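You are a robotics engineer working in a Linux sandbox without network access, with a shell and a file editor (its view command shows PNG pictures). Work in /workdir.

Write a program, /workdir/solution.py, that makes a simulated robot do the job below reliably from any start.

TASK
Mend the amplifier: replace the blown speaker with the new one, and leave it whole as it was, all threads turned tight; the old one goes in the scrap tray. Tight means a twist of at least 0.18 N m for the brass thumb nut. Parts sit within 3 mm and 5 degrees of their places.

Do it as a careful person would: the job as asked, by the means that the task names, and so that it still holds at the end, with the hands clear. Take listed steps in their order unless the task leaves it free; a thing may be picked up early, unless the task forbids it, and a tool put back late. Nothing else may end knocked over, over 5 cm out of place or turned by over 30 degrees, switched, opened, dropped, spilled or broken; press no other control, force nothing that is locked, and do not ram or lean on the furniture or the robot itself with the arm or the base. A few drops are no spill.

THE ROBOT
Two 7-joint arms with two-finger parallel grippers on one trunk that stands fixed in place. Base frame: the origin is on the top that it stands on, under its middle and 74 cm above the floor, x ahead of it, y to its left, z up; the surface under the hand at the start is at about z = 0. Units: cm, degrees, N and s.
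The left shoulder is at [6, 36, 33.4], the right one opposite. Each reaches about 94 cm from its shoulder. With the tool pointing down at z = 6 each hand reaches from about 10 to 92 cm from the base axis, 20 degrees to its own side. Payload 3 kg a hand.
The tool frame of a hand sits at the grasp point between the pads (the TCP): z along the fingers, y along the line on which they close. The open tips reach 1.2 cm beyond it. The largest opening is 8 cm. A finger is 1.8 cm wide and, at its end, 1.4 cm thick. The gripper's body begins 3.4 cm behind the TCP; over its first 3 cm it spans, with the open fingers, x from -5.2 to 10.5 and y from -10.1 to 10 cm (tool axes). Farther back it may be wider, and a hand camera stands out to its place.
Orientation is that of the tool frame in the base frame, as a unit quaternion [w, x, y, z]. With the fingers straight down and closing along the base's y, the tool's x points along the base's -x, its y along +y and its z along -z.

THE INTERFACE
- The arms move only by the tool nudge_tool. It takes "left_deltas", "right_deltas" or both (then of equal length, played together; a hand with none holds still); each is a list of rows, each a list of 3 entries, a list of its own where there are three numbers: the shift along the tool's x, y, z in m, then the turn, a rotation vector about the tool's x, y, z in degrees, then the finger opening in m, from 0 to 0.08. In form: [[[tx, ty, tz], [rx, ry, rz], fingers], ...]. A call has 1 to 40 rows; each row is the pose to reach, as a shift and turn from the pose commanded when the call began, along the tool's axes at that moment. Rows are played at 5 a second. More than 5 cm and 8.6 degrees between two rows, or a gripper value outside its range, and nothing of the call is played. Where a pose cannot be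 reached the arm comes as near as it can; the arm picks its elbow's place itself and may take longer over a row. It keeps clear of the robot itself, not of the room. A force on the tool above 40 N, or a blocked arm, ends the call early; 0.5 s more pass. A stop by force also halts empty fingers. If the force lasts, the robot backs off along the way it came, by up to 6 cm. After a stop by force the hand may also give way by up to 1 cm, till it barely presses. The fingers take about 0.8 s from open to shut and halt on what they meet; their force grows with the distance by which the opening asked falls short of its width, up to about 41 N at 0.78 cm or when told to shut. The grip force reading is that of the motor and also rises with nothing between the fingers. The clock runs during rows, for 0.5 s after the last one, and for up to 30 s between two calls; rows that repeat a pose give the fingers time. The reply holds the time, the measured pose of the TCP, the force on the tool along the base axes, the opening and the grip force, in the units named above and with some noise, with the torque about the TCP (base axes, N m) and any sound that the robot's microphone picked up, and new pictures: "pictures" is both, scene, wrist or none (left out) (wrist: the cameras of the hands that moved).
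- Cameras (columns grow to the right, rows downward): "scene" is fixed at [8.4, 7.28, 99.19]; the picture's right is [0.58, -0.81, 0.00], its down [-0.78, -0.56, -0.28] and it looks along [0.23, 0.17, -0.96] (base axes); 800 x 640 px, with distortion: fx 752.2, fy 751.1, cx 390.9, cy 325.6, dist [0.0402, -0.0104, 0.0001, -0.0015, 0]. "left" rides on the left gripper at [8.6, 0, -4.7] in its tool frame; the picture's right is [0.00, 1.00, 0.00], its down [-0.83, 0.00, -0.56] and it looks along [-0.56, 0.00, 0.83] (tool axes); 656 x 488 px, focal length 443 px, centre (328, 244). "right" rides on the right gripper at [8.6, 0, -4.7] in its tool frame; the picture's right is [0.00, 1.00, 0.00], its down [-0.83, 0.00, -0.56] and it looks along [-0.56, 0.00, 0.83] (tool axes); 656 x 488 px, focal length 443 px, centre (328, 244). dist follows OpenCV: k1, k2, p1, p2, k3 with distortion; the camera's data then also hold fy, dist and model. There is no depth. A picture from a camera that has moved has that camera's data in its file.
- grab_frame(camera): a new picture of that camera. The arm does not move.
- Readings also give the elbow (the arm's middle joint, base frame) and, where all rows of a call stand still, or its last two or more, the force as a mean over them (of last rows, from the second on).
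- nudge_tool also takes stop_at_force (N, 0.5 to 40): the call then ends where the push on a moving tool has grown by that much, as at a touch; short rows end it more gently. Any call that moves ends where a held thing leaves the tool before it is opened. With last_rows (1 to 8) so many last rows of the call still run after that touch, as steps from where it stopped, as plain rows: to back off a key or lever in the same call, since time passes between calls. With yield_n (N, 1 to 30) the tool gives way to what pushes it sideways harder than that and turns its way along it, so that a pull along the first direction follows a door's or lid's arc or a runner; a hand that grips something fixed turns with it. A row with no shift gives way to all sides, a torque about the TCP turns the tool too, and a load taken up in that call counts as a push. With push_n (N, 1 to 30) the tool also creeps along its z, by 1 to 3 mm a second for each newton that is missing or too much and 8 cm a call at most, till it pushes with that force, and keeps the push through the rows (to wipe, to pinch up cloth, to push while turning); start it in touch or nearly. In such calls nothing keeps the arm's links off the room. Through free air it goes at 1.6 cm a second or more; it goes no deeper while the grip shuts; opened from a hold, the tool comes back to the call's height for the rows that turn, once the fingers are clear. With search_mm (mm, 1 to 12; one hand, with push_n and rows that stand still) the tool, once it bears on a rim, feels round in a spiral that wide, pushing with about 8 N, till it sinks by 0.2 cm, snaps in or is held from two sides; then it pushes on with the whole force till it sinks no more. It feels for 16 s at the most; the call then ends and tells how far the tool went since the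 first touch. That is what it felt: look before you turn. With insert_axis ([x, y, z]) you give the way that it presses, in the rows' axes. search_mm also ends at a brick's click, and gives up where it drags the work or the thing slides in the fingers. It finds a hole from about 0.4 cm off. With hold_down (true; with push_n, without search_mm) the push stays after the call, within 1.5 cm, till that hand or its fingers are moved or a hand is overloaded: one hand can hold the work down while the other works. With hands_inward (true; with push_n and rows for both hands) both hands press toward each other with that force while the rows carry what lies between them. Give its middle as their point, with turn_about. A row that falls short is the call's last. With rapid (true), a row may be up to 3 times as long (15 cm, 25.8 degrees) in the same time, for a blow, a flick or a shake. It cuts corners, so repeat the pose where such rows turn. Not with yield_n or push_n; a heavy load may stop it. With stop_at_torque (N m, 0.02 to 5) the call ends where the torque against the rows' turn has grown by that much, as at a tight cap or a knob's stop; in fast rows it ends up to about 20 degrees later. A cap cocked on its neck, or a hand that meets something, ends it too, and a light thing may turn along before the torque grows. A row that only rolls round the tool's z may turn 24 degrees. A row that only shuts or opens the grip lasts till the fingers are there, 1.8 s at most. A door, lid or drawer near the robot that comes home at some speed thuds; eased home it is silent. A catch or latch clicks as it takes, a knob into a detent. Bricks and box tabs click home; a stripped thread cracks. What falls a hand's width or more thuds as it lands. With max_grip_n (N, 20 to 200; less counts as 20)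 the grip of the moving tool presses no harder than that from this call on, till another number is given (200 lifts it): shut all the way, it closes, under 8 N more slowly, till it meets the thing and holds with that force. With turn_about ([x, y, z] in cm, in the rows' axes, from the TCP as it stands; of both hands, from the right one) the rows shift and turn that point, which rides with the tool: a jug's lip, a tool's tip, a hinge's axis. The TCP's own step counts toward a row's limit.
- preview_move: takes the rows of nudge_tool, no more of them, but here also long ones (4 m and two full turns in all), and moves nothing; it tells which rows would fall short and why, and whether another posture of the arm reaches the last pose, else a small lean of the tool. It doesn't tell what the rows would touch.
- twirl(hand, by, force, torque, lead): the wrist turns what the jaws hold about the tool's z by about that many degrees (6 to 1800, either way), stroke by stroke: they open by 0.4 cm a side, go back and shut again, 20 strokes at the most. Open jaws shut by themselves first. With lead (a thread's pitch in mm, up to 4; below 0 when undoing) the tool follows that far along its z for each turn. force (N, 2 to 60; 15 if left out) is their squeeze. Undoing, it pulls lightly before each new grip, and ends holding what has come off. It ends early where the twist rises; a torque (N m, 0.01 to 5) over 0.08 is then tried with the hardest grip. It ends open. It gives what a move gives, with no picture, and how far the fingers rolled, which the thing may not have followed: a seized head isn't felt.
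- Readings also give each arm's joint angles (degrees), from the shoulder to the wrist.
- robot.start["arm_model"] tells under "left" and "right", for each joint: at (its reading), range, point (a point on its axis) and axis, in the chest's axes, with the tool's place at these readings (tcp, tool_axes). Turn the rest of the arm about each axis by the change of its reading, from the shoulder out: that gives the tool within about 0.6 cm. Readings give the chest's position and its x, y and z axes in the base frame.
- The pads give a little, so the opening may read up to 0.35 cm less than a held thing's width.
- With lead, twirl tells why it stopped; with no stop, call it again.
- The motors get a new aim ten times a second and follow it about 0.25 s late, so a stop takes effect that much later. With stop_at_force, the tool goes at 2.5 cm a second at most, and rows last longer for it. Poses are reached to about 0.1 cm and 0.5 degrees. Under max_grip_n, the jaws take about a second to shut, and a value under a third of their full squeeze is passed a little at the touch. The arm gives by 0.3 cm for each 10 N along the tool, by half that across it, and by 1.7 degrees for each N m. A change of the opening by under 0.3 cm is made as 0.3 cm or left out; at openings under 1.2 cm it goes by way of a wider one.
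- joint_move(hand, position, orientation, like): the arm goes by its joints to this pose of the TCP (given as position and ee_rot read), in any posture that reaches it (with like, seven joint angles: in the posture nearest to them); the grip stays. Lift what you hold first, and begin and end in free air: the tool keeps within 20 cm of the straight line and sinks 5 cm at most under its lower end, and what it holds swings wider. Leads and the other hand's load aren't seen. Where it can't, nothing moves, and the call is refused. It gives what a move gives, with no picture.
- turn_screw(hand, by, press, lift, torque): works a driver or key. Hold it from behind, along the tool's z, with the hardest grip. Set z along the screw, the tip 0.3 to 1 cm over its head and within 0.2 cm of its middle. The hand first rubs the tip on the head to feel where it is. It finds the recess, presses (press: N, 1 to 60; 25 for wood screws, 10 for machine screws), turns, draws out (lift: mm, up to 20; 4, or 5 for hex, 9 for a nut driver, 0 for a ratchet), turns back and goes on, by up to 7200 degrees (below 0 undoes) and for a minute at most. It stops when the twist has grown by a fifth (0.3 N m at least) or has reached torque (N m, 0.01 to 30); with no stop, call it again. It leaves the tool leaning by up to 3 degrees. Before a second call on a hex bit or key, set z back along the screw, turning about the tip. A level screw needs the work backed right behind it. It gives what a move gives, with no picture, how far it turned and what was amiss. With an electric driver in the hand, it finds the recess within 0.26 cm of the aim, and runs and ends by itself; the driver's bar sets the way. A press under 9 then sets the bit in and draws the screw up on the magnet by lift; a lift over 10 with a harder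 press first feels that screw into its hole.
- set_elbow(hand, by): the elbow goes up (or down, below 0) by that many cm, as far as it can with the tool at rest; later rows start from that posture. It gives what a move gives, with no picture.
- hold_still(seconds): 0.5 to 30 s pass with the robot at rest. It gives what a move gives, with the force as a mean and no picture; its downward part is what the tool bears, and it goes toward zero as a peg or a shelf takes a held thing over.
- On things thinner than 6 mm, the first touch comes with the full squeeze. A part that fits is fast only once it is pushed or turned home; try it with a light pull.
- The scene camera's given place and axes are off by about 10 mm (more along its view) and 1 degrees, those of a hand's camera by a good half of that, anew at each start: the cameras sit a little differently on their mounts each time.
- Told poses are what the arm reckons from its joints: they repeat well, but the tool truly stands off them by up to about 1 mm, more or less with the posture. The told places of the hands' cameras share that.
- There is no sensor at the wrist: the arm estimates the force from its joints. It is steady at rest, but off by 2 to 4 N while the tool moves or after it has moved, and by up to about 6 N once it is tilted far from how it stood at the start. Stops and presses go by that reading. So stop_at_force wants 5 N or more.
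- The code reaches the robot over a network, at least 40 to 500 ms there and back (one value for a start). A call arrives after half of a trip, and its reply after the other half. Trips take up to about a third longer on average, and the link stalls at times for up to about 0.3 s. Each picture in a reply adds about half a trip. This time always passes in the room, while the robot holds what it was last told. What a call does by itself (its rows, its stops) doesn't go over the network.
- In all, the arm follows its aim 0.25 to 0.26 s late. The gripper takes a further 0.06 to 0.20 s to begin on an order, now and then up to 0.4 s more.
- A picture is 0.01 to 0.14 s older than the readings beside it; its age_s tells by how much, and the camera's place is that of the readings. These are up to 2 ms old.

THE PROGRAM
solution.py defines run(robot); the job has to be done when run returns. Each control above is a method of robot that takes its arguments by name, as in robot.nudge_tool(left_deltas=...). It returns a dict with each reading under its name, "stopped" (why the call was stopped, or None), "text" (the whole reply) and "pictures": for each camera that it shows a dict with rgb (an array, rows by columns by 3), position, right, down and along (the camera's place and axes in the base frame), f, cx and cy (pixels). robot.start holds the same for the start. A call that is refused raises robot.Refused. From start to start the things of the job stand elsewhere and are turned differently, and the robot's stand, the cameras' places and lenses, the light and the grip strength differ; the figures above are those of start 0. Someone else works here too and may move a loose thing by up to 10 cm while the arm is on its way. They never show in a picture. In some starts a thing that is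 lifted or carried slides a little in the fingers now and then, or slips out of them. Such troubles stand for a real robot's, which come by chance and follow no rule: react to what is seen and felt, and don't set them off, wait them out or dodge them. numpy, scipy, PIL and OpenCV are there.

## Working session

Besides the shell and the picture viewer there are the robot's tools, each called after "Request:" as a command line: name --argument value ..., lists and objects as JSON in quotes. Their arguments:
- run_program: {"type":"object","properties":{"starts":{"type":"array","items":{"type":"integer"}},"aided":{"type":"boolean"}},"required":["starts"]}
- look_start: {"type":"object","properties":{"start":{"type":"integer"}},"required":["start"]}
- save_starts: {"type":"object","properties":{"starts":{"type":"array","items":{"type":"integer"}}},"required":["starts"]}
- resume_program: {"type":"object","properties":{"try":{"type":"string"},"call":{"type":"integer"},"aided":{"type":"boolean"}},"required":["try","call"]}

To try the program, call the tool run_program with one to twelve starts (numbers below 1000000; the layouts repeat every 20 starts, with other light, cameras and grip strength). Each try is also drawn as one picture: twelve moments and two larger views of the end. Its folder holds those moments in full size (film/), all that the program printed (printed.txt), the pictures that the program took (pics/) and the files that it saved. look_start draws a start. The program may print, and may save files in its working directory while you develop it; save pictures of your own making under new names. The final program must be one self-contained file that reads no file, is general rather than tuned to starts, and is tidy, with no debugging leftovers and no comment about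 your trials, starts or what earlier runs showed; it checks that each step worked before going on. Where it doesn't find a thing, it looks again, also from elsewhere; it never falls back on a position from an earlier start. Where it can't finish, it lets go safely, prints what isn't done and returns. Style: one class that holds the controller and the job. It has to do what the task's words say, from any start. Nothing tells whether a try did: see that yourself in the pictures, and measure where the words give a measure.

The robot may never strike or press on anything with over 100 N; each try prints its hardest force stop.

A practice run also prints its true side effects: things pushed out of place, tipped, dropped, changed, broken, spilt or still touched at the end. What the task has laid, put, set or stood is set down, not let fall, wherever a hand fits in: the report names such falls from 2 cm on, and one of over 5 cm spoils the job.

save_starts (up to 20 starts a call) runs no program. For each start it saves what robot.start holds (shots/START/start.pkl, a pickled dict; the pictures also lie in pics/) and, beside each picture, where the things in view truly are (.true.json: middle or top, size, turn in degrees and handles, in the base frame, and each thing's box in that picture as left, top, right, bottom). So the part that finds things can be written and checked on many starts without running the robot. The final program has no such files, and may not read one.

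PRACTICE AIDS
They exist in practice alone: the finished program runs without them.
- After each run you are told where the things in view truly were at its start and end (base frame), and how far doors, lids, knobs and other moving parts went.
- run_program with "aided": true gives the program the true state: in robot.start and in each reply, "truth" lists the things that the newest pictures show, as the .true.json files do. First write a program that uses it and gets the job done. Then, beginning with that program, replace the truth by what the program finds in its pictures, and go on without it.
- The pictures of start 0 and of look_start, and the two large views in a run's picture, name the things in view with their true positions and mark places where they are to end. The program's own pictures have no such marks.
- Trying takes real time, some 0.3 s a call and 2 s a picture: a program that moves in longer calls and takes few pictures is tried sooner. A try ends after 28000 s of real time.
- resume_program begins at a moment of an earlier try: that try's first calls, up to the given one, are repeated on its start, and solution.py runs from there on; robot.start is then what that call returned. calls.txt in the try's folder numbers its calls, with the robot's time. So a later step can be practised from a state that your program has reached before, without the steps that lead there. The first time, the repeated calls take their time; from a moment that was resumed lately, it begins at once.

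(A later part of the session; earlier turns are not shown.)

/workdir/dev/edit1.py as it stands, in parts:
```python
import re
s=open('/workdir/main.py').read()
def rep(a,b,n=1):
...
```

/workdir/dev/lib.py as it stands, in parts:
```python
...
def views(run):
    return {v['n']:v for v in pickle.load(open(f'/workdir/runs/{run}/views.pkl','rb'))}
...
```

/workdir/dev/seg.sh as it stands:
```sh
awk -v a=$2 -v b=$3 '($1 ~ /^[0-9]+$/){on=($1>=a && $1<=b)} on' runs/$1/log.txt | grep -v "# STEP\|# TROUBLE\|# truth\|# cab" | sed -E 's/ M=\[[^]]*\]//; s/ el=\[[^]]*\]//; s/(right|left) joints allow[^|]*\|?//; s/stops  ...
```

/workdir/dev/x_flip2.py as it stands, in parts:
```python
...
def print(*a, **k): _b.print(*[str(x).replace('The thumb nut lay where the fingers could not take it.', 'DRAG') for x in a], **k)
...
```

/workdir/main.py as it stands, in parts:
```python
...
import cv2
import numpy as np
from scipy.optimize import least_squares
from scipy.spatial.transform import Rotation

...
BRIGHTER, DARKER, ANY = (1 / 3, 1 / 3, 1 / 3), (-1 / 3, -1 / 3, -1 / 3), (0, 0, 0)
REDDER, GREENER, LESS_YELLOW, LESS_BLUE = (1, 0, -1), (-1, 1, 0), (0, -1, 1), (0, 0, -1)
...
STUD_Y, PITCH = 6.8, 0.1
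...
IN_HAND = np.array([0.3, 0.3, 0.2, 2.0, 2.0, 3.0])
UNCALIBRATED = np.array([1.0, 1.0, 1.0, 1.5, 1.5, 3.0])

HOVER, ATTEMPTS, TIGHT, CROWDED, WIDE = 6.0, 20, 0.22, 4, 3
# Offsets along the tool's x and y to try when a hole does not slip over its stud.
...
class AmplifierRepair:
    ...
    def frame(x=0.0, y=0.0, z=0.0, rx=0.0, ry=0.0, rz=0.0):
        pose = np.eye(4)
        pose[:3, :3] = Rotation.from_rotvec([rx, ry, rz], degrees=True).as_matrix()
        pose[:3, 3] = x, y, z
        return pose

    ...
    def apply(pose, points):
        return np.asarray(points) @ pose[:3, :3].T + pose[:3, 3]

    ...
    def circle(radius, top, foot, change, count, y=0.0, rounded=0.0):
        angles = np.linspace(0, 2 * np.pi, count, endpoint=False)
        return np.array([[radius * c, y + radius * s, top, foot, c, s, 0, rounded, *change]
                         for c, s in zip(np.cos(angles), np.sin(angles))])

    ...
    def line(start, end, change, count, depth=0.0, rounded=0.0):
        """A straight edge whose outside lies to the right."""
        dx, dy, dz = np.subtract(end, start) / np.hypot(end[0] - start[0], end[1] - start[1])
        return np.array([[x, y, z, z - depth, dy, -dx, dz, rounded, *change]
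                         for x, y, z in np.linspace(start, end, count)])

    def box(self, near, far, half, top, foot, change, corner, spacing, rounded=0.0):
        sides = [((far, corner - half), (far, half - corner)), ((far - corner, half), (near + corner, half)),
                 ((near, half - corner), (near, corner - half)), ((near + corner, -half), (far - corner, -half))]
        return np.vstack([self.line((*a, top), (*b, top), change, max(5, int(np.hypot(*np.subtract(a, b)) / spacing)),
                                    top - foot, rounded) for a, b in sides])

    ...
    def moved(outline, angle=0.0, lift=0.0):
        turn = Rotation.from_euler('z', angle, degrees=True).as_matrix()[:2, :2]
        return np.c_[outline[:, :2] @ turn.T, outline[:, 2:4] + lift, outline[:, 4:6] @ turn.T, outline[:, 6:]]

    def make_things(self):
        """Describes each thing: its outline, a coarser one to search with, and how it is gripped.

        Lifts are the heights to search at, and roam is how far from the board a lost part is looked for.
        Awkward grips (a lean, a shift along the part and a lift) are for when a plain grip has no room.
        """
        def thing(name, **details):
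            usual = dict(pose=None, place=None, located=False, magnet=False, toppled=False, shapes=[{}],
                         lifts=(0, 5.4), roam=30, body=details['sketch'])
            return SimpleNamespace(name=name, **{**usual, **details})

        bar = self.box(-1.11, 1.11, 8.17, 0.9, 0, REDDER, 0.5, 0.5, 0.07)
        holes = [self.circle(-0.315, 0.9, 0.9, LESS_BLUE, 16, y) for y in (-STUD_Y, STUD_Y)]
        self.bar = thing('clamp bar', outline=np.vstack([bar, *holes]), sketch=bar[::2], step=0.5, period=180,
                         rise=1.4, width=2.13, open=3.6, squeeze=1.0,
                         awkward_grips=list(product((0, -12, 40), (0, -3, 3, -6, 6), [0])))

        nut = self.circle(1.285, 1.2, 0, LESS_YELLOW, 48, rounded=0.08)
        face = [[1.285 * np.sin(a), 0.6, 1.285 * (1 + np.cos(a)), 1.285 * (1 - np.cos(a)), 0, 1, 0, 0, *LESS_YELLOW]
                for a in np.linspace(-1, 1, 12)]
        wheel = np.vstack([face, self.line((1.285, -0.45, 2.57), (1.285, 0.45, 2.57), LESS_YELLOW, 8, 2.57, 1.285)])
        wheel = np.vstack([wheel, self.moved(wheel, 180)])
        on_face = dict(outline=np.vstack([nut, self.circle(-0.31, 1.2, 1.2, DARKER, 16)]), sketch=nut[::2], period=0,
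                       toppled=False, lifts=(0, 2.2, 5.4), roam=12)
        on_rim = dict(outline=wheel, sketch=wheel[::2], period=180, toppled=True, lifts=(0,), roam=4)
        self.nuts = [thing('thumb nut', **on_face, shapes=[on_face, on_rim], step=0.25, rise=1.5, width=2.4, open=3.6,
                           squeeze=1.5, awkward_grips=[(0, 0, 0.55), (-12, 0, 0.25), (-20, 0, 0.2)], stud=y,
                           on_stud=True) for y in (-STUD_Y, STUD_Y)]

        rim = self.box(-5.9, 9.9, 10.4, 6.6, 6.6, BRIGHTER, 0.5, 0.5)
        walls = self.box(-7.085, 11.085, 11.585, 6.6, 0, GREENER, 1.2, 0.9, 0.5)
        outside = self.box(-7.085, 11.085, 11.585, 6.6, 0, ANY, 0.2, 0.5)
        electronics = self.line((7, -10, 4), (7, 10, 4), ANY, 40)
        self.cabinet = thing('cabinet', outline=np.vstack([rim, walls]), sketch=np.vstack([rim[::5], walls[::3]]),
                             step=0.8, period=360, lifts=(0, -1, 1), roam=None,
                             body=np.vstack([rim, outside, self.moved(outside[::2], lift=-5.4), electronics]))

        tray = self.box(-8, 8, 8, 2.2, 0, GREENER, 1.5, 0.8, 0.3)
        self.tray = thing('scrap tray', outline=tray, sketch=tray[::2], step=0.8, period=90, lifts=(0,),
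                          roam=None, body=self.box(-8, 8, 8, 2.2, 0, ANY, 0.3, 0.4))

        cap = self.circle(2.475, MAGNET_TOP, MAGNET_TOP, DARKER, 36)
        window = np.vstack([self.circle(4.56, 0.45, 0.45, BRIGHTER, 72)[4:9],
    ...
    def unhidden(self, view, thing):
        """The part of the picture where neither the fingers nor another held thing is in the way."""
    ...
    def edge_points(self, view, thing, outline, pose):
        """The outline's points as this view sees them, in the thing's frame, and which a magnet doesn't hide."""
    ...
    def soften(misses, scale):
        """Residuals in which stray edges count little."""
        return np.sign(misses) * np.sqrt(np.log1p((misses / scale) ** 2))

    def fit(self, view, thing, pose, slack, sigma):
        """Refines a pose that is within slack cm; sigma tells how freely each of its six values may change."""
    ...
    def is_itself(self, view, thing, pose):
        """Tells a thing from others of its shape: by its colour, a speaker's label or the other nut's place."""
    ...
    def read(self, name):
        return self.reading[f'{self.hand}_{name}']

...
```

View /workdir/out/a.jpg

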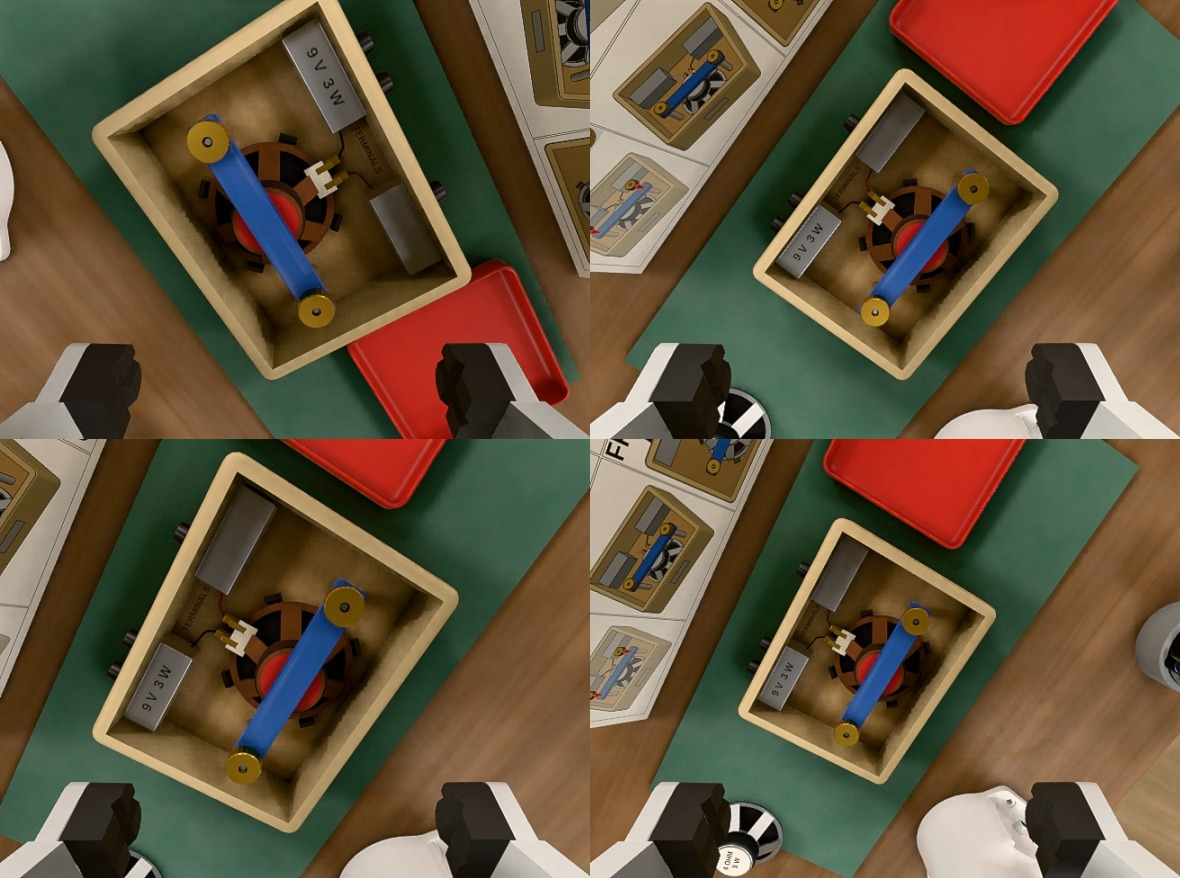

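```bash
cd /workdir && for d in runs/0{16,17,32,40}_*; do awk -v d=$d '($1 ~ /^[0-9]+$/){last=$0} /TROUBLE/ && /slipped|slid|did not lie|not where/{split(last,a,"p="); split(a[2],b,"]"); split(last,c," "); print d, c[1], c[2], b[1], $0}' $d/log.txt | sed 's/# TROUBLE LookupError//' | cut -c6-140; done; ls runs | tail -32
```

```text
017_start32 211 t=424.5 [37.02, 38.31, 15.02    ('the new speaker slipped out of the fingers')
017_start33 200 t=410.7 [39.96, 41.04, 14.84    ('the new speaker slipped out of the fingers')
017_start33 279 t=574.4 [25.92, -3.91, 12.0    ('the thumb nut slipped out of the fingers')
017_start36 272 t=576.5 [26.17, -4.97, 5.24    ('the thumb nut slipped out of the fingers')
017_start39 78 t=184.8 [22.88, -4.96, 6.2    ('the thumb nut slipped out of the fingers')
017_start39 87 t=195.8 [22.92, -5.11, 12.0    ('the thumb nut slipped out of the fingers')
017_start39 97 t=207.9 [22.79, -5.06, 6.21    ('the thumb nut slipped out of the fingers')
017_start39 107 t=220.2 [22.92, -4.95, 11.95    ('the thumb nut slipped out of the fingers')
032_start38 191 t=441.3 [32.15, 42.3, 15.43    ('the new speaker slipped out of the fingers')
032_start38 216 t=498.1 [38.97, 43.79, 7.68    ('the new speaker slipped out of the fingers')
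032_start39 274 t=565.8 [26.18, -4.01, 4.34    ('the thumb nut slipped out of the fingers')
032_start39 287 t=593.0 [27.43, -0.18, 12.68    ('the thumb nut slipped out of the fingers')
032_start4 191 t=395.3 [28.73, 45.06, 8.4    ('the new speaker slipped out of the fingers')
032_start42
032_start43
032_start9
033_start2
033_start21
033_start39
033_start4
034_start2
034_start39
034_start4
035_start2
035_start39
035_start4
036_start2
036_start39
036_start4
037_start21
037_start39
038_start39
039_start21
039_start39
040_start100
040_start101
040_start102
040_start103
040_start104
040_start105
040_start106
040_start107
040_start108
040_start109
041_start102awk: fatal: cannot open file `runs/040_start100/log.txt' for reading: No such file or directory
awk: fatal: cannot open file `runs/040_start101/log.txt' for reading: No such file or directory
awk: fatal: cannot open file `runs/040_start102/log.txt' for reading: No such file or directory
awk: fatal: cannot open file `runs/040_start103/log.txt' for reading: No such file or directory
awk: fatal: cannot open file `runs/040_start104/log.txt' for reading: No such file or directory
awk: fatal: cannot open file `runs/040_start105/log.txt' for reading: No such file or directory
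awk: fatal: cannot open file `runs/040_start106/log.txt' for reading: No such file or directory
awk: fatal: cannot open file `runs/040_start107/log.txt' for reading: No such file or directory
awk: fatal: cannot open file `runs/040_start108/log.txt' for reading: No such file or directory
awk: fatal: cannot open file `runs/040_start109/log.txt' for reading: No such file or directory
```

```bash
cd /workdir && for d in runs/040_*; do echo "== $d: $(tail -3 $d/printed.txt | tr '\n' '|' | cut -c1-250)"; done; sh dev/seg.sh 040_start105 168 180 250
```

```text
== runs/040_start100: The thread did not take the nut that way up.|The nut has slid in the fingers.|The amplifier is mended.|
== runs/040_start101: The amplifier is mended.|
== runs/040_start102: Stopped: there is no room on the board for the clamp bar. Not done: find room for the parts; take off the first nut; take off the second nut; take off the clamp bar; put the blown speaker in the tray; fit the new speaker; fit the clamp bar; fit the s
== runs/040_start103: The thumb nut lay where the fingers could not take it.|The thumb nut lay where the fingers could not take it.|Stopped: a step failed again and again. Not done: take off the first nut; take off the second nut; take off the clamp bar; put the blown spe
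== runs/040_start104: The fingers missed the new speaker.|The amplifier is mended.|
== runs/040_start105: The clamp bar slipped out of the fingers.|Stopped: the clamp bar was not found. Not done: take off the clamp bar; put the blown speaker in the tray; fit the new speaker; fit the clamp bar; fit the second nut; fit the first nut; tighten the first nut;
== runs/040_start106: The amplifier is mended.|
== runs/040_start107: The blown speaker slipped out of the fingers.|The amplifier is mended.|
== runs/040_start108: The amplifier is mended.|
== runs/040_start109: The amplifier is mended.|awk: fatal: cannot open file `runs/040_start105/log.txt' for reading: No such file or directory
```

```bash
cd /workdir && ls runs/040_start105/pics | tail -22 | tr '\n' ' '; sed -n '160,176p' runs/040_start105/calls.txt | cut -c1-200; python - <<'E'
import cv2,glob,numpy as np
f=sorted(glob.glob('/workdir/runs/040_start105/pics/*right.png'))[-9:]
ims=[cv2.resize(cv2.imread(x),None,fx=0.75,fy=0.75,interpolation=cv2.INTER_AREA) for x in f[:6]]
print(f[:6])
cv2.imwrite('/workdir/out/a.jpg',np.vstack([np.hstack(ims[:3]),np.hstack(ims[3:6])]))
E
```

```text
157_right.json 157_right.png 163_right.json 163_right.png 166_right.json 166_right.png 174_right.json 174_right.png 176_right.json 176_right.png 179_right.json 179_right.png 181_right.json 181_right.png 184_right.json 184_right.png 186_right.json 186_right.png 189_right.json 189_right.png 191_right.json 191_right.png 160 391.7 s nudge_tool
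['/workdir/runs/040_start105/pics/166_right.png', '/workdir/runs/040_start105/pics/174_right.png', '/workdir/runs/040_start105/pics/176_right.png', '/workdir/runs/040_start105/pics/179_right.png', '/workdir/runs/040_start105/pics/181_right.png', '/workdir/runs/040_start105/pics/184_right.png']
```

View /workdir/out/a.jpg

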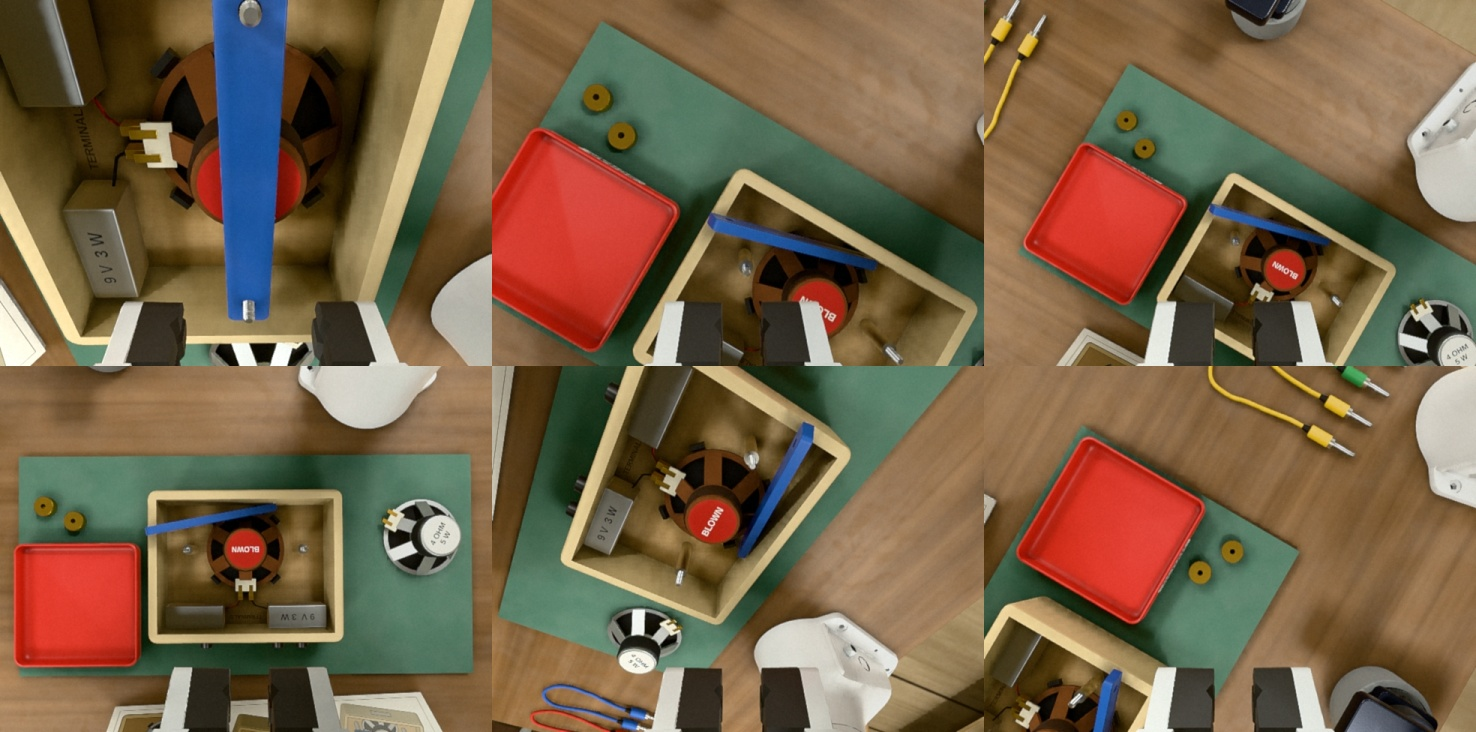

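```bash
cd /workdir && for d in runs/0{16,17,32}_*; do awk -v d=$d '($1 ~ /^[0-9]+$/){split($0,a,"p="); split(a[2],b,"]"); l3=l2; l2=l1; l1=l0; l0=$2" "$5" "b[1]"]"} /TROUBLE/ && /slipped/{print substr(d,6), $4,$5, "|", l3,"|", l2, "|", l1, "|", l0}' $d/log.txt | cut -c1-200; done; sed -n '166,175p' runs/040_start105/calls.txt | cut -c1-250; grep -h "clamp b" runs/032_*/log.txt | tail -1 | cut -c1-300; for d in runs/032_*; do grep "truth" $d/log.txt | grep -o "'clamp b', \[[^]]*\], [-0-9.]*" | tail -1; done
```

```text
017_start32 new speaker | t=419.3 n=1 [39.01, 43.87, 5.29] | t=421.3 n=7 [38.92, 43.82, 8.1] | t=422.6 n=3 [38.92, 43.86, 14.92] | t=424.5 n=31 [37.02, 38.31, 15.02]
017_start33 new speaker | t=405.4 n=1 [25.99, 40.43, 5.29] | t=407.5 n=7 [26.02, 40.37, 8.16] | t=408.7 n=3 [26.03, 40.38, 14.94] | t=410.7 n=5 [39.96, 41.04, 14.84]
017_start33 thumb nut | t=569.9 n=7 [25.84, -3.93, 2.37] | t=571.0 n=1 [25.84, -3.94, 2.38] | t=573.1 n=7 [25.86, -3.98, 5.15] | t=574.4 n=3 [25.92, -3.91, 12.0]
017_start36 thumb nut | t=570.9 n=2 [26.25, -4.99, 4.88] | t=573.0 n=7 [26.18, -5.0, 2.48] | t=574.3 n=1 [26.18, -4.97, 2.49] | t=576.5 n=7 [26.17, -4.97, 5.24]
017_start39 thumb nut | t=177.2 n=2 [29.83, 12.13, 10.45] | t=179.3 n=8 [29.95, 12.15, 13.38] | t=183.7 n=19 [22.83, -4.88, 11.96] | t=184.8 n=3 [22.88, -4.96, 6.2]
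017_start39 thumb nut | t=191.5 n=7 [22.89, -5.11, 2.58] | t=192.5 n=1 [22.92, -5.1, 2.51] | t=194.5 n=7 [22.92, -5.08, 5.32] | t=195.8 n=3 [22.92, -5.11, 12.0]
017_start39 thumb nut | t=204.5 n=7 [22.96, -5.02, 5.24] | t=205.7 n=3 [22.96, -5.02, 12.05] | t=206.8 n=3 [22.88, -4.99, 11.96] | t=207.9 n=3 [22.79, -5.06, 6.21]
017_start39 thumb nut | t=215.8 n=1 [22.79, -4.98, 2.46] | t=217.8 n=7 [22.79, -4.93, 5.21] | t=218.9 n=3 [22.77, -4.93, 12.09] | t=220.2 n=3 [22.92, -4.95, 11.95]
032_start38 new speaker | t=434.8 n=1 [25.97, 40.85, 5.6] | t=437.0 n=7 [25.93, 40.82, 8.48] | t=439.5 n=3 [25.85, 40.83, 15.42] | t=441.3 n=10 [32.15, 42.3, 15.43]
032_start38 new speaker | t=490.3 n=1 [39.09, 43.77, 11.33] | t=494.4 n=15 [38.96, 43.83, 5.34] | t=496.3 n=1 [38.95, 43.82, 5.35] | t=498.1 n=7 [38.97, 43.79, 7.68]
032_start39 thumb nut | t=559.7 n=1 [26.19, -4.09, 8.35] | t=563.4 n=15 [26.19, -4.02, 2.41] | t=564.4 n=1 [26.19, -4.01, 2.41] | t=565.8 n=7 [26.18, -4.01, 4.34]
032_start39 thumb nut | t=582.8 n=3 [26.16, -4.09, 12.46] | t=587.9 n=23 [30.0, 12.1, 13.03] | t=588.7 n=1 [29.99, 12.11, 12.99] | t=593.0 n=23 [27.43, -0.18, 12.68]
032_start4 new speaker | t=387.5 n=1 [28.81, 45.02, 11.75] | t=391.3 n=16 [28.77, 45.1, 5.59] | t=393.0 n=1 [28.78, 45.07, 5.58] | t=395.3 n=7 [28.73, 45.06, 8.4]
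   # truth [('new spe', [30.3, 18.8, 4.6], -90.0, 0), ('clamp b', [29.9, 18.8, 7.6], -90.0, 0), ('brass t', [29.9, 25.6, 8.6], -166.0, 0), ('brass t', [29.9, 12.0, 8.6], -13.0, 0), ('blown s', [37.6, -3.2, 3.8], -90.0, 0), ('practic', [32.5, 18.8, 4.9], -90.0, 0)]
'clamp b', [29.9, 19.0, 7.6], -90.0
'clamp b', [30.1, 18.9, 7.6], -90.0
'clamp b', [29.8, 18.7, 7.6], -90.0
'clamp b', [30.0, 19.0, 7.6], -90.0
'clamp b', [30.0, 18.9, 7.6], -90.0
'clamp b', [29.7, 18.9, 7.6], -90.0
'clamp b', [29.8, 18.9, 7.6], -90.0
'clamp b', [29.9, 19.0, 7.6], -90.0
'clamp b', [29.9, 18.9, 7.6], -90.0
'clamp b', [29.9, 18.8, 7.6], -90.0
```

```bash
cd /workdir && cat dev/t_grip.py; cat dev/x_drop2.py; cat dev/x_hand.py | head -40; diff dev/main_v7.py dev/main_v8.py | head -150
```

```text
from lib import *
V=views('032_start39'); J=job(); d=V[289]; load(J,d); J.front=46.5; J.held=None
J.board=None
nut=J.nuts[1]; J.nuts[0].pose=J.frame(24,-8,0.9) if len(sys.argv)<2 else J.frame(26,-4,.9); J.bar.pose=J.frame(20,-1,0.9) if len(sys.argv)>1 else J.seat(J.bar)
G=[(0,0,0),(0,0,0.55),(-12,0,0.25),(-20,0,0.2),(12,0,0.3),(20,0,0.3)]
ob=J.obstacles(nut)
print('x:',np.arange(20,29.1,1.0))
for y in (6.1,5.5,5,4,3,2,1,0,-1,-2,-3):
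    row=[]
    for x in np.arange(20,29.1,1.0):
        if x>27.8 and y<5.6: row.append('         '); continue
        nut.pose=J.frame(x,y,J.level)
        c=[min(J.strain(J.grasp(nut,nut.pose,t,*g),ob,nut.open) for t in range(0,360,10)) for g in G]
        row.append(''.join('%d'%min(9,v) for v in c)+'   ')
    print('%4.1f'%y,''.join(row))

del _Dev.mend
_park = _Dev.park; _sos = _Dev.start_on_stud
def _fall(s, part, xy):
    s.travel(s.downward((*xy, 12.5), s.heading(s.tool())))
    s.held = None; s.jaws(part.open); part.pose = s.frame(*xy, s.level); part.located = False; s._report = 'brass'; s._done = True
    raise LookupError('dropped on purpose')
def _case(s):
    return {50: (0, (27.5, 10.5)), 39: (0, (27.5, 23)), 44: (0, (29, 10)), 45: (1, (27.5, 14)), 47: (1, (29, 10))}.get(int(round(s._y0)), (1, (32.5, 24)))
_plan = _Dev.plan_places
def _plan_places(s): s._y0 = s.new.pose[1, 3]; _plan(s)
def _p(s, part):
    if s.is_nut(part) and not hasattr(s, '_done') and _case(s)[0] == 0: _fall(s, part, _case(s)[1])
    _park(s, part)
def _s(s, nut):
    if not hasattr(s, '_done') and _case(s)[0] == 1: _fall(s, nut, _case(s)[1])
    _sos(s, nut)
_Dev.park, _Dev.start_on_stud, _Dev.plan_places = _p, _s, _plan_places

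def _mend(s):
    cam = np.array(s.robot.start['pictures']['scene']['position']); al = np.array(s.robot.start['pictures']['scene']['along'])
    s.jaws(3.6)
    p = cam + 42 * al + (8, -8, 0)
    out = []
    z = cam - p; z /= np.linalg.norm(z)
    for mode in ('up', 'side'):
        for yaw in (0, 90, 180, 270):
            x = np.array([np.cos(np.radians(yaw)), np.sin(np.radians(yaw)), 0]); x -= z * (x @ z); x /= np.linalg.norm(x)
            R = np.c_[x, np.cross(z, x), z] if mode == 'up' else np.c_[np.cross(z, x), z, x]
            q = Rotation.from_matrix(R).as_quat()
            try: s.reading = s.robot.joint_move(hand='right', position=p.tolist(), orientation=[q[3], *q[:3]])
            except s.robot.Refused as e: print(mode, yaw, str(e)[:80]); continue
            pic = s.robot.grab_frame(camera='scene')['pictures']['scene']
            out.append((pic, s.tool())); break
    _pk.dump(out, open('hand.pkl', 'wb'))
_Dev.mend = _mend
42c42
< HOVER, ATTEMPTS, TIGHT, CROWDED, WIDE = 6.0, 12, 0.22, 4, 3
---
> HOVER, ATTEMPTS, TIGHT, CROWDED, WIDE = 6.0, 20, 0.22, 4, 3
66d65
<         self.to_do = []
155,156c154,155
<                            squeeze=1.5, awkward_grips=[(0, 0, 0.55), (-12, 0, 0.25)], stud=y, on_stud=True)
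<                      for y in (-STUD_Y, STUD_Y)]
---
>                            squeeze=1.5, awkward_grips=[(0, 0, 0.55), (-12, 0, 0.25), (-20, 0, 0.2)], stud=y,
>                            on_stud=True) for y in (-STUD_Y, STUD_Y)]
876c875
<         """The shift that gives a nut most room; one that stands on its rim has to go along its axis."""
---
>         """The shift that gives a nut most room; one that stands on its rim goes along its axis if it can."""
878c877
<             path = nut.pose[:3, 3] + np.outer((0.25, 0.5, 0.75, 1), shift)
---
>             path = nut.pose[:3, 3] + np.outer((0, 0.25, 0.5, 0.75, 1), shift)
883,884c882,883
<             return 40 * np.maximum(0, 1.3 - gaps).sum() + 20 * askew + strain + np.linalg.norm(
<                 path[-1] - nut.place[:3, 3]) / 3
---
>             rubbing = np.maximum(0, min(1.3, gaps[0]) - gaps).sum()
>             return 40 * rubbing + 20 * askew + strain + np.linalg.norm(path[-1] - nut.place[:3, 3]) / 3
893,896c892,900
<         offsets = self.circle(0.5 if nut.toppled else 1.0, 0, 0, ANY, 8)[:, :2] * (1, 1.6)
<         tool = min((self.downward(top, yaw) @ self.frame(*offset) for yaw in range(0, 360, 15)
<                     for offset in ((0, 0), *offsets)),
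<                    key=lambda tool: self.strain(tool, obstacles) + self.strain(shift @ tool, obstacles))
---
>         span = np.linspace(-1, 1, 7) * (0.5 if nut.toppled else 1.0)
> 
>         def plan(yaw, x, y):
>             tool = self.downward(top, yaw) @ self.frame(x, 1.6 * y)
>             return 8 * x ** 2 + 2 * y ** 2 + self.strain(tool, obstacles) + self.strain(shift @ tool, obstacles), tool
> 
>         cost, tool = min((plan(*way) for way in product(range(0, 360, 15), span, span)), key=lambda each: each[0])
>         if self.in_cabinet(top) and cost > 4 * CROWDED:
>             raise RuntimeError('a nut lies in the cabinet where the hand cannot reach it')
899c903
<         push = max(1.0, 4.5 + self.read('contact_force')[2])
---
>         push = max(1.0, 7 + self.read('contact_force')[2])
1124,1133d1127
<     def is_buried(self, nut):
<         """Whether a loose nut has fallen into the cabinet or out of sight, so that the bar has to come off first."""
<         if self.held is nut:
<             return False
<         try:
<             self.locate(nut)
<         except RuntimeError:
<             return True
<         return self.in_cabinet(nut.pose[:3, 3]) and nut.pose[2, 3] < self.level + BAR_LEVEL - 1
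< 
1137,1142c1131
<         if not self.is_buried(nut):
<             self.put_aside(nut)
< 
<     def gather_nuts(self):
<         for nut in self.nuts:
<             self.attempt(self.put_aside, nut)
---
>         self.put_aside(nut)
1175,1177d1163
<         if self.is_buried(nut):
<             self.to_do[1:1] = self.opening_up() + self.closing_up()
<             return
1224,1234d1209
<     def opening_up(self):
<         return [('take off the first nut', self.take_off_nut, self.nuts[0]),
<                 ('take off the second nut', self.take_off_nut, self.nuts[1]),
<                 ('take off the clamp bar', self.put_aside, self.bar)]
< 
<     def closing_up(self):
<         return [('have both nuts at hand', self.gather_nuts),
<                 ('fit the clamp bar', self.fit_part, self.bar),
<                 ('fit the second nut', self.fit_nut, self.nuts[1]),
<                 ('fit the first nut', self.fit_nut, self.nuts[0])]
< 
1237c1212
<         self.to_do = [
---
>         to_do = [
1240c1215,1217
<             *self.opening_up(),
---
>             ('take off the first nut', self.take_off_nut, first),
>             ('take off the second nut', self.take_off_nut, second),
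>             ('take off the clamp bar', self.put_aside, self.bar),
1242d1218
<             ('clear the cabinet', self.gather_nuts),
1244c1220,1222
<             *self.closing_up(),
---
>             ('fit the clamp bar', self.fit_part, self.bar),
>             ('fit the second nut', self.fit_nut, second),
>             ('fit the first nut', self.fit_nut, first),
1247a1226
>             ('check the second nut', self.tighten_nut, second),
1251,1253c1230,1232
<             while self.to_do:
<                 self.attempt(*self.to_do[0][1:])
<                 self.to_do.pop(0)
---
>             while to_do:
>                 self.attempt(*to_do[0][1:])
>                 to_do.pop(0)
1256c1235
<             print(f'Stopped: {trouble}. Not done: {"; ".join(step[0] for step in self.to_do)}.')
---
>             print(f'Stopped: {trouble}. Not done: {"; ".join(step[0] for step in to_do)}.')
```

```bash
cd /workdir && cat > dev/edit2.py <<'E'
import re
s=open('/workdir/main.py').read()
def rep(a,b,n=1):
    global s
    assert s.count(a)==n,(s.count(a),a)
    s=s.replace(a,b)
rep("import numpy as np\n","import numpy as np\nfrom scipy import ndimage\n")
rep("""UNCALIBRATED = np.array([1.0, 1.0, 1.0, 1.5, 1.5, 3.0])
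""","""UNCALIBRATED = np.array([1.0, 1.0, 1.0, 1.5, 1.5, 3.0])
FALLEN = np.array([1.0, 1.0, 1.0, 8.0, 15.0, 5.0])
""")
# things
a=s.index("        Lifts are the heights to search at"); b=s.index("        rim = self.box(-5.9")
s=s[:a]+'''        Lifts are the heights to search at, and roam is how far from the board a lost part is looked for.
        Awkward grips (a lean, a shift along the part and a lift) are for when a plain grip has no room.
        A part that can topple onto its narrow side has a second shape, which is thin along its x.
        """
        def thing(name, *shapes, **details):
            usual = dict(pose=None, place=None, located=False, magnet=False, toppled=False, shapes=shapes or [{}],
                         lifts=(0, 5.4), roam=30, turns=range(0, 360, 10))
            details = {**usual, **usual['shapes'][0], **details}
            return SimpleNamespace(name=name, **{'body': details['sketch'], **details})

        bar = self.box(-1.11, 1.11, 8.17, 0.9, 0, REDDER, 0.5, 0.5, 0.07)
        holes = [self.circle(-0.315, 0.9, 0.9, LESS_BLUE, 16, y) for y in (-STUD_Y, STUD_Y)]
        blade = self.box(-0.45, 0.45, 8.17, 2.22, 0, REDDER, 0.1, 0.5, 0.07)
        flat = dict(outline=np.vstack([bar, *holes]), sketch=bar[::2], toppled=False, rise=1.4, width=2.13)
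        on_edge = dict(outline=blade, sketch=blade[::2], toppled=True, rise=2.2, width=0.8)
        self.bar = thing('clamp bar', flat, on_edge, step=0.5, period=180, turns=(90, 270), open=3.6,
                         awkward_grips=list(product((0, -12, 20, 40), (0, -3, 3, -5, 5, -6.5, 6.5), [0])))

        nut = self.circle(1.285, 1.2, 0, LESS_YELLOW, 48, rounded=0.08)
        face = [[0.6, 1.285 * np.sin(a), 1.285 * (1 + np.cos(a)), 1.285 * (1 - np.cos(a)), 1, 0, 0, 0, *LESS_YELLOW]
                for a in np.linspace(-1, 1, 12)]
        wheel = np.vstack([face, self.line((0.45, 1.285, 2.57), (-0.45, 1.285, 2.57), LESS_YELLOW, 8, 2.57, 1.285)])
        wheel = np.vstack([wheel, self.moved(wheel, 180)])
        on_face = dict(outline=np.vstack([nut, self.circle(-0.31, 1.2, 1.2, DARKER, 16)]), sketch=nut[::2], period=0,
                       toppled=False, lifts=(0, 2.2, 5.4), roam=12, turns=range(0, 360, 10), rise=1.5, width=2.4,
                       awkward_grips=[(0, 0, 0.55), (-12, 0, 0.25), (-20, 0, 0.2)])
        on_rim = dict(outline=wheel, sketch=wheel[::2], period=180, toppled=True, lifts=(0,), roam=4, turns=(90, 270),
                      rise=2.1, width=1.1, awkward_grips=list(product((0, -15, 15), [0], (0, 0.6, 1.15))))
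        self.nuts = [thing('thumb nut', on_face, on_rim, step=0.25, open=3.6, stud=y, on_stud=True)
                     for y in (-STUD_Y, STUD_Y)]

'''+s[b:]
open('/workdir/main.py','w').write(s)
E
grep -n "squeeze" main.py
```

```text
142:                         rise=1.4, width=2.13, open=3.6, squeeze=1.0,
154:                           squeeze=1.5, awkward_grips=[(0, 0, 0.55), (-12, 0, 0.25), (-20, 0, 0.2)], stud=y,
176:                                    step=0.4, period=60, magnet=True, rise=4.45, width=5.4, open=7.4, squeeze=0.0,
816:            self.jaws(part.squeeze)
1002:            self.play([((0, 0, -pull), (0, 0, 0), nut.squeeze)] * 2)
1007:        self.play([((0, 0, pulled), (0, 0, 0), nut.squeeze)])
1039:            self.roll(-STROKE, nut.squeeze, -PITCH * STROKE / 360)
1056:            self.roll(-180, nut.squeeze, deeper)
1057:        self.roll(180, nut.squeeze, PITCH / 2)
1085:        return level - sink if self.roll(angle, nut.squeeze, sink, stop_at_torque=0.3) else NUT_LEVEL
1091:            self.roll(4, nut.squeeze)
```

```bash
cd /workdir && python - <<'E'
s=open('/workdir/dev/edit2.py').read()
s=s.replace("""toppled=False, rise=1.4, width=2.13)
""","""toppled=False, rise=1.4, width=2.13,
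                    squeeze=1.0)
""").replace("rise=2.2, width=0.8)","rise=2.2, width=0.8, squeeze=0.0)")
s=s.replace("""                       awkward_grips=[(0, 0, 0.55), (-12""","""                       squeeze=1.5, awkward_grips=[(0, 0, 0.55), (-12""")
s=s.replace("rise=2.1, width=1.1, awk","rise=2.1, width=1.1, squeeze=0.0, awk")
s=s.replace("open('/workdir/main.py','w').write(s)\n",'''
# multi-view fit
a=s.index("    def fit(self, view, thing"); b=s.index("    def is_itself(")
s=s[:a]+\'\'\'    def fit(self, views, thing, pose, slack, sigma):
        """Refines a pose that is within slack cm; sigma tells how freely each of its six values may change."""
        outline, masks = thing.outline, [self.unhidden(view, thing) for view in views]
        distance = np.median(np.linalg.norm(self.apply(pose, outline[:, :3]) - views[0].camera[:3, 3], axis=1))
        pixel = distance / views[0].f

        def misses(change):
            changed = pose @ self.frame(*change)
            return np.concatenate([self.misses(each, changed) for each in edges])

        change = np.zeros(6)
        for reach in np.round(np.geomspace(max(3.0, slack / pixel), 2.0, 4)):
            edges = [self.edges(view, mask, thing, pose @ self.frame(*change), reach)
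                     for view, mask in zip(views, masks)]
            change = least_squares(lambda c: np.r_[0.5 * self.soften(misses(c), max(0.8, reach / 4)), c / sigma],
                                   change, x_scale=sigma, max_nfev=12).x
        close = (abs(misses(change)) < 1.0 + 0.015 / pixel).sum()
        seen = max(sum(each.seen for each in edges), 0.3 * len(outline))
        return SimpleNamespace(pose=pose @ self.frame(*change), edges=edges, share=close / seen)

\'\'\'+s[b:]
rep("""    def edges(self, view, mask, thing, outline, pose, reach):
        \\"\\"\\"Looks for each outline point's edge up to reach pixels to either side of it.\\"\\"\\"
        local, clear = self.edge_points(view, thing, outline, pose)
""","""    def edges(self, view, mask, thing, pose, reach):
        \\"\\"\\"Looks for each outline point's edge up to reach pixels to either side of it.\\"\\"\\"
        outline = thing.outline
        local, clear = self.edge_points(view, thing, outline, pose)
""")
rep("self.fit(view, ","self.fit([view], ",4)
rep("sightings.append(fit.edges)","sightings += fit.edges")
open('/workdir/main.py','w').write(s)
''')
open('/workdir/dev/edit2.py','w').write(s)
E
cp main.py dev/main_v8_check.py; cmp main.py dev/main_v8.py && python dev/edit2.py && grep -n "self.fit(" main.py; rm dev/main_v8_check.py
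```

```text
371:            fit = self.fit([view], thing, pose, thing.step / 2, sigma)
385:        fit = self.fit([view], self.cabinet, standing, 0.3, STEADY)
393:        fits = [self.fit([view], part, expected, 0.15, IN_HAND)]
397:                fits.append(self.fit([view], part, pose, 0.2, IN_HAND))
```

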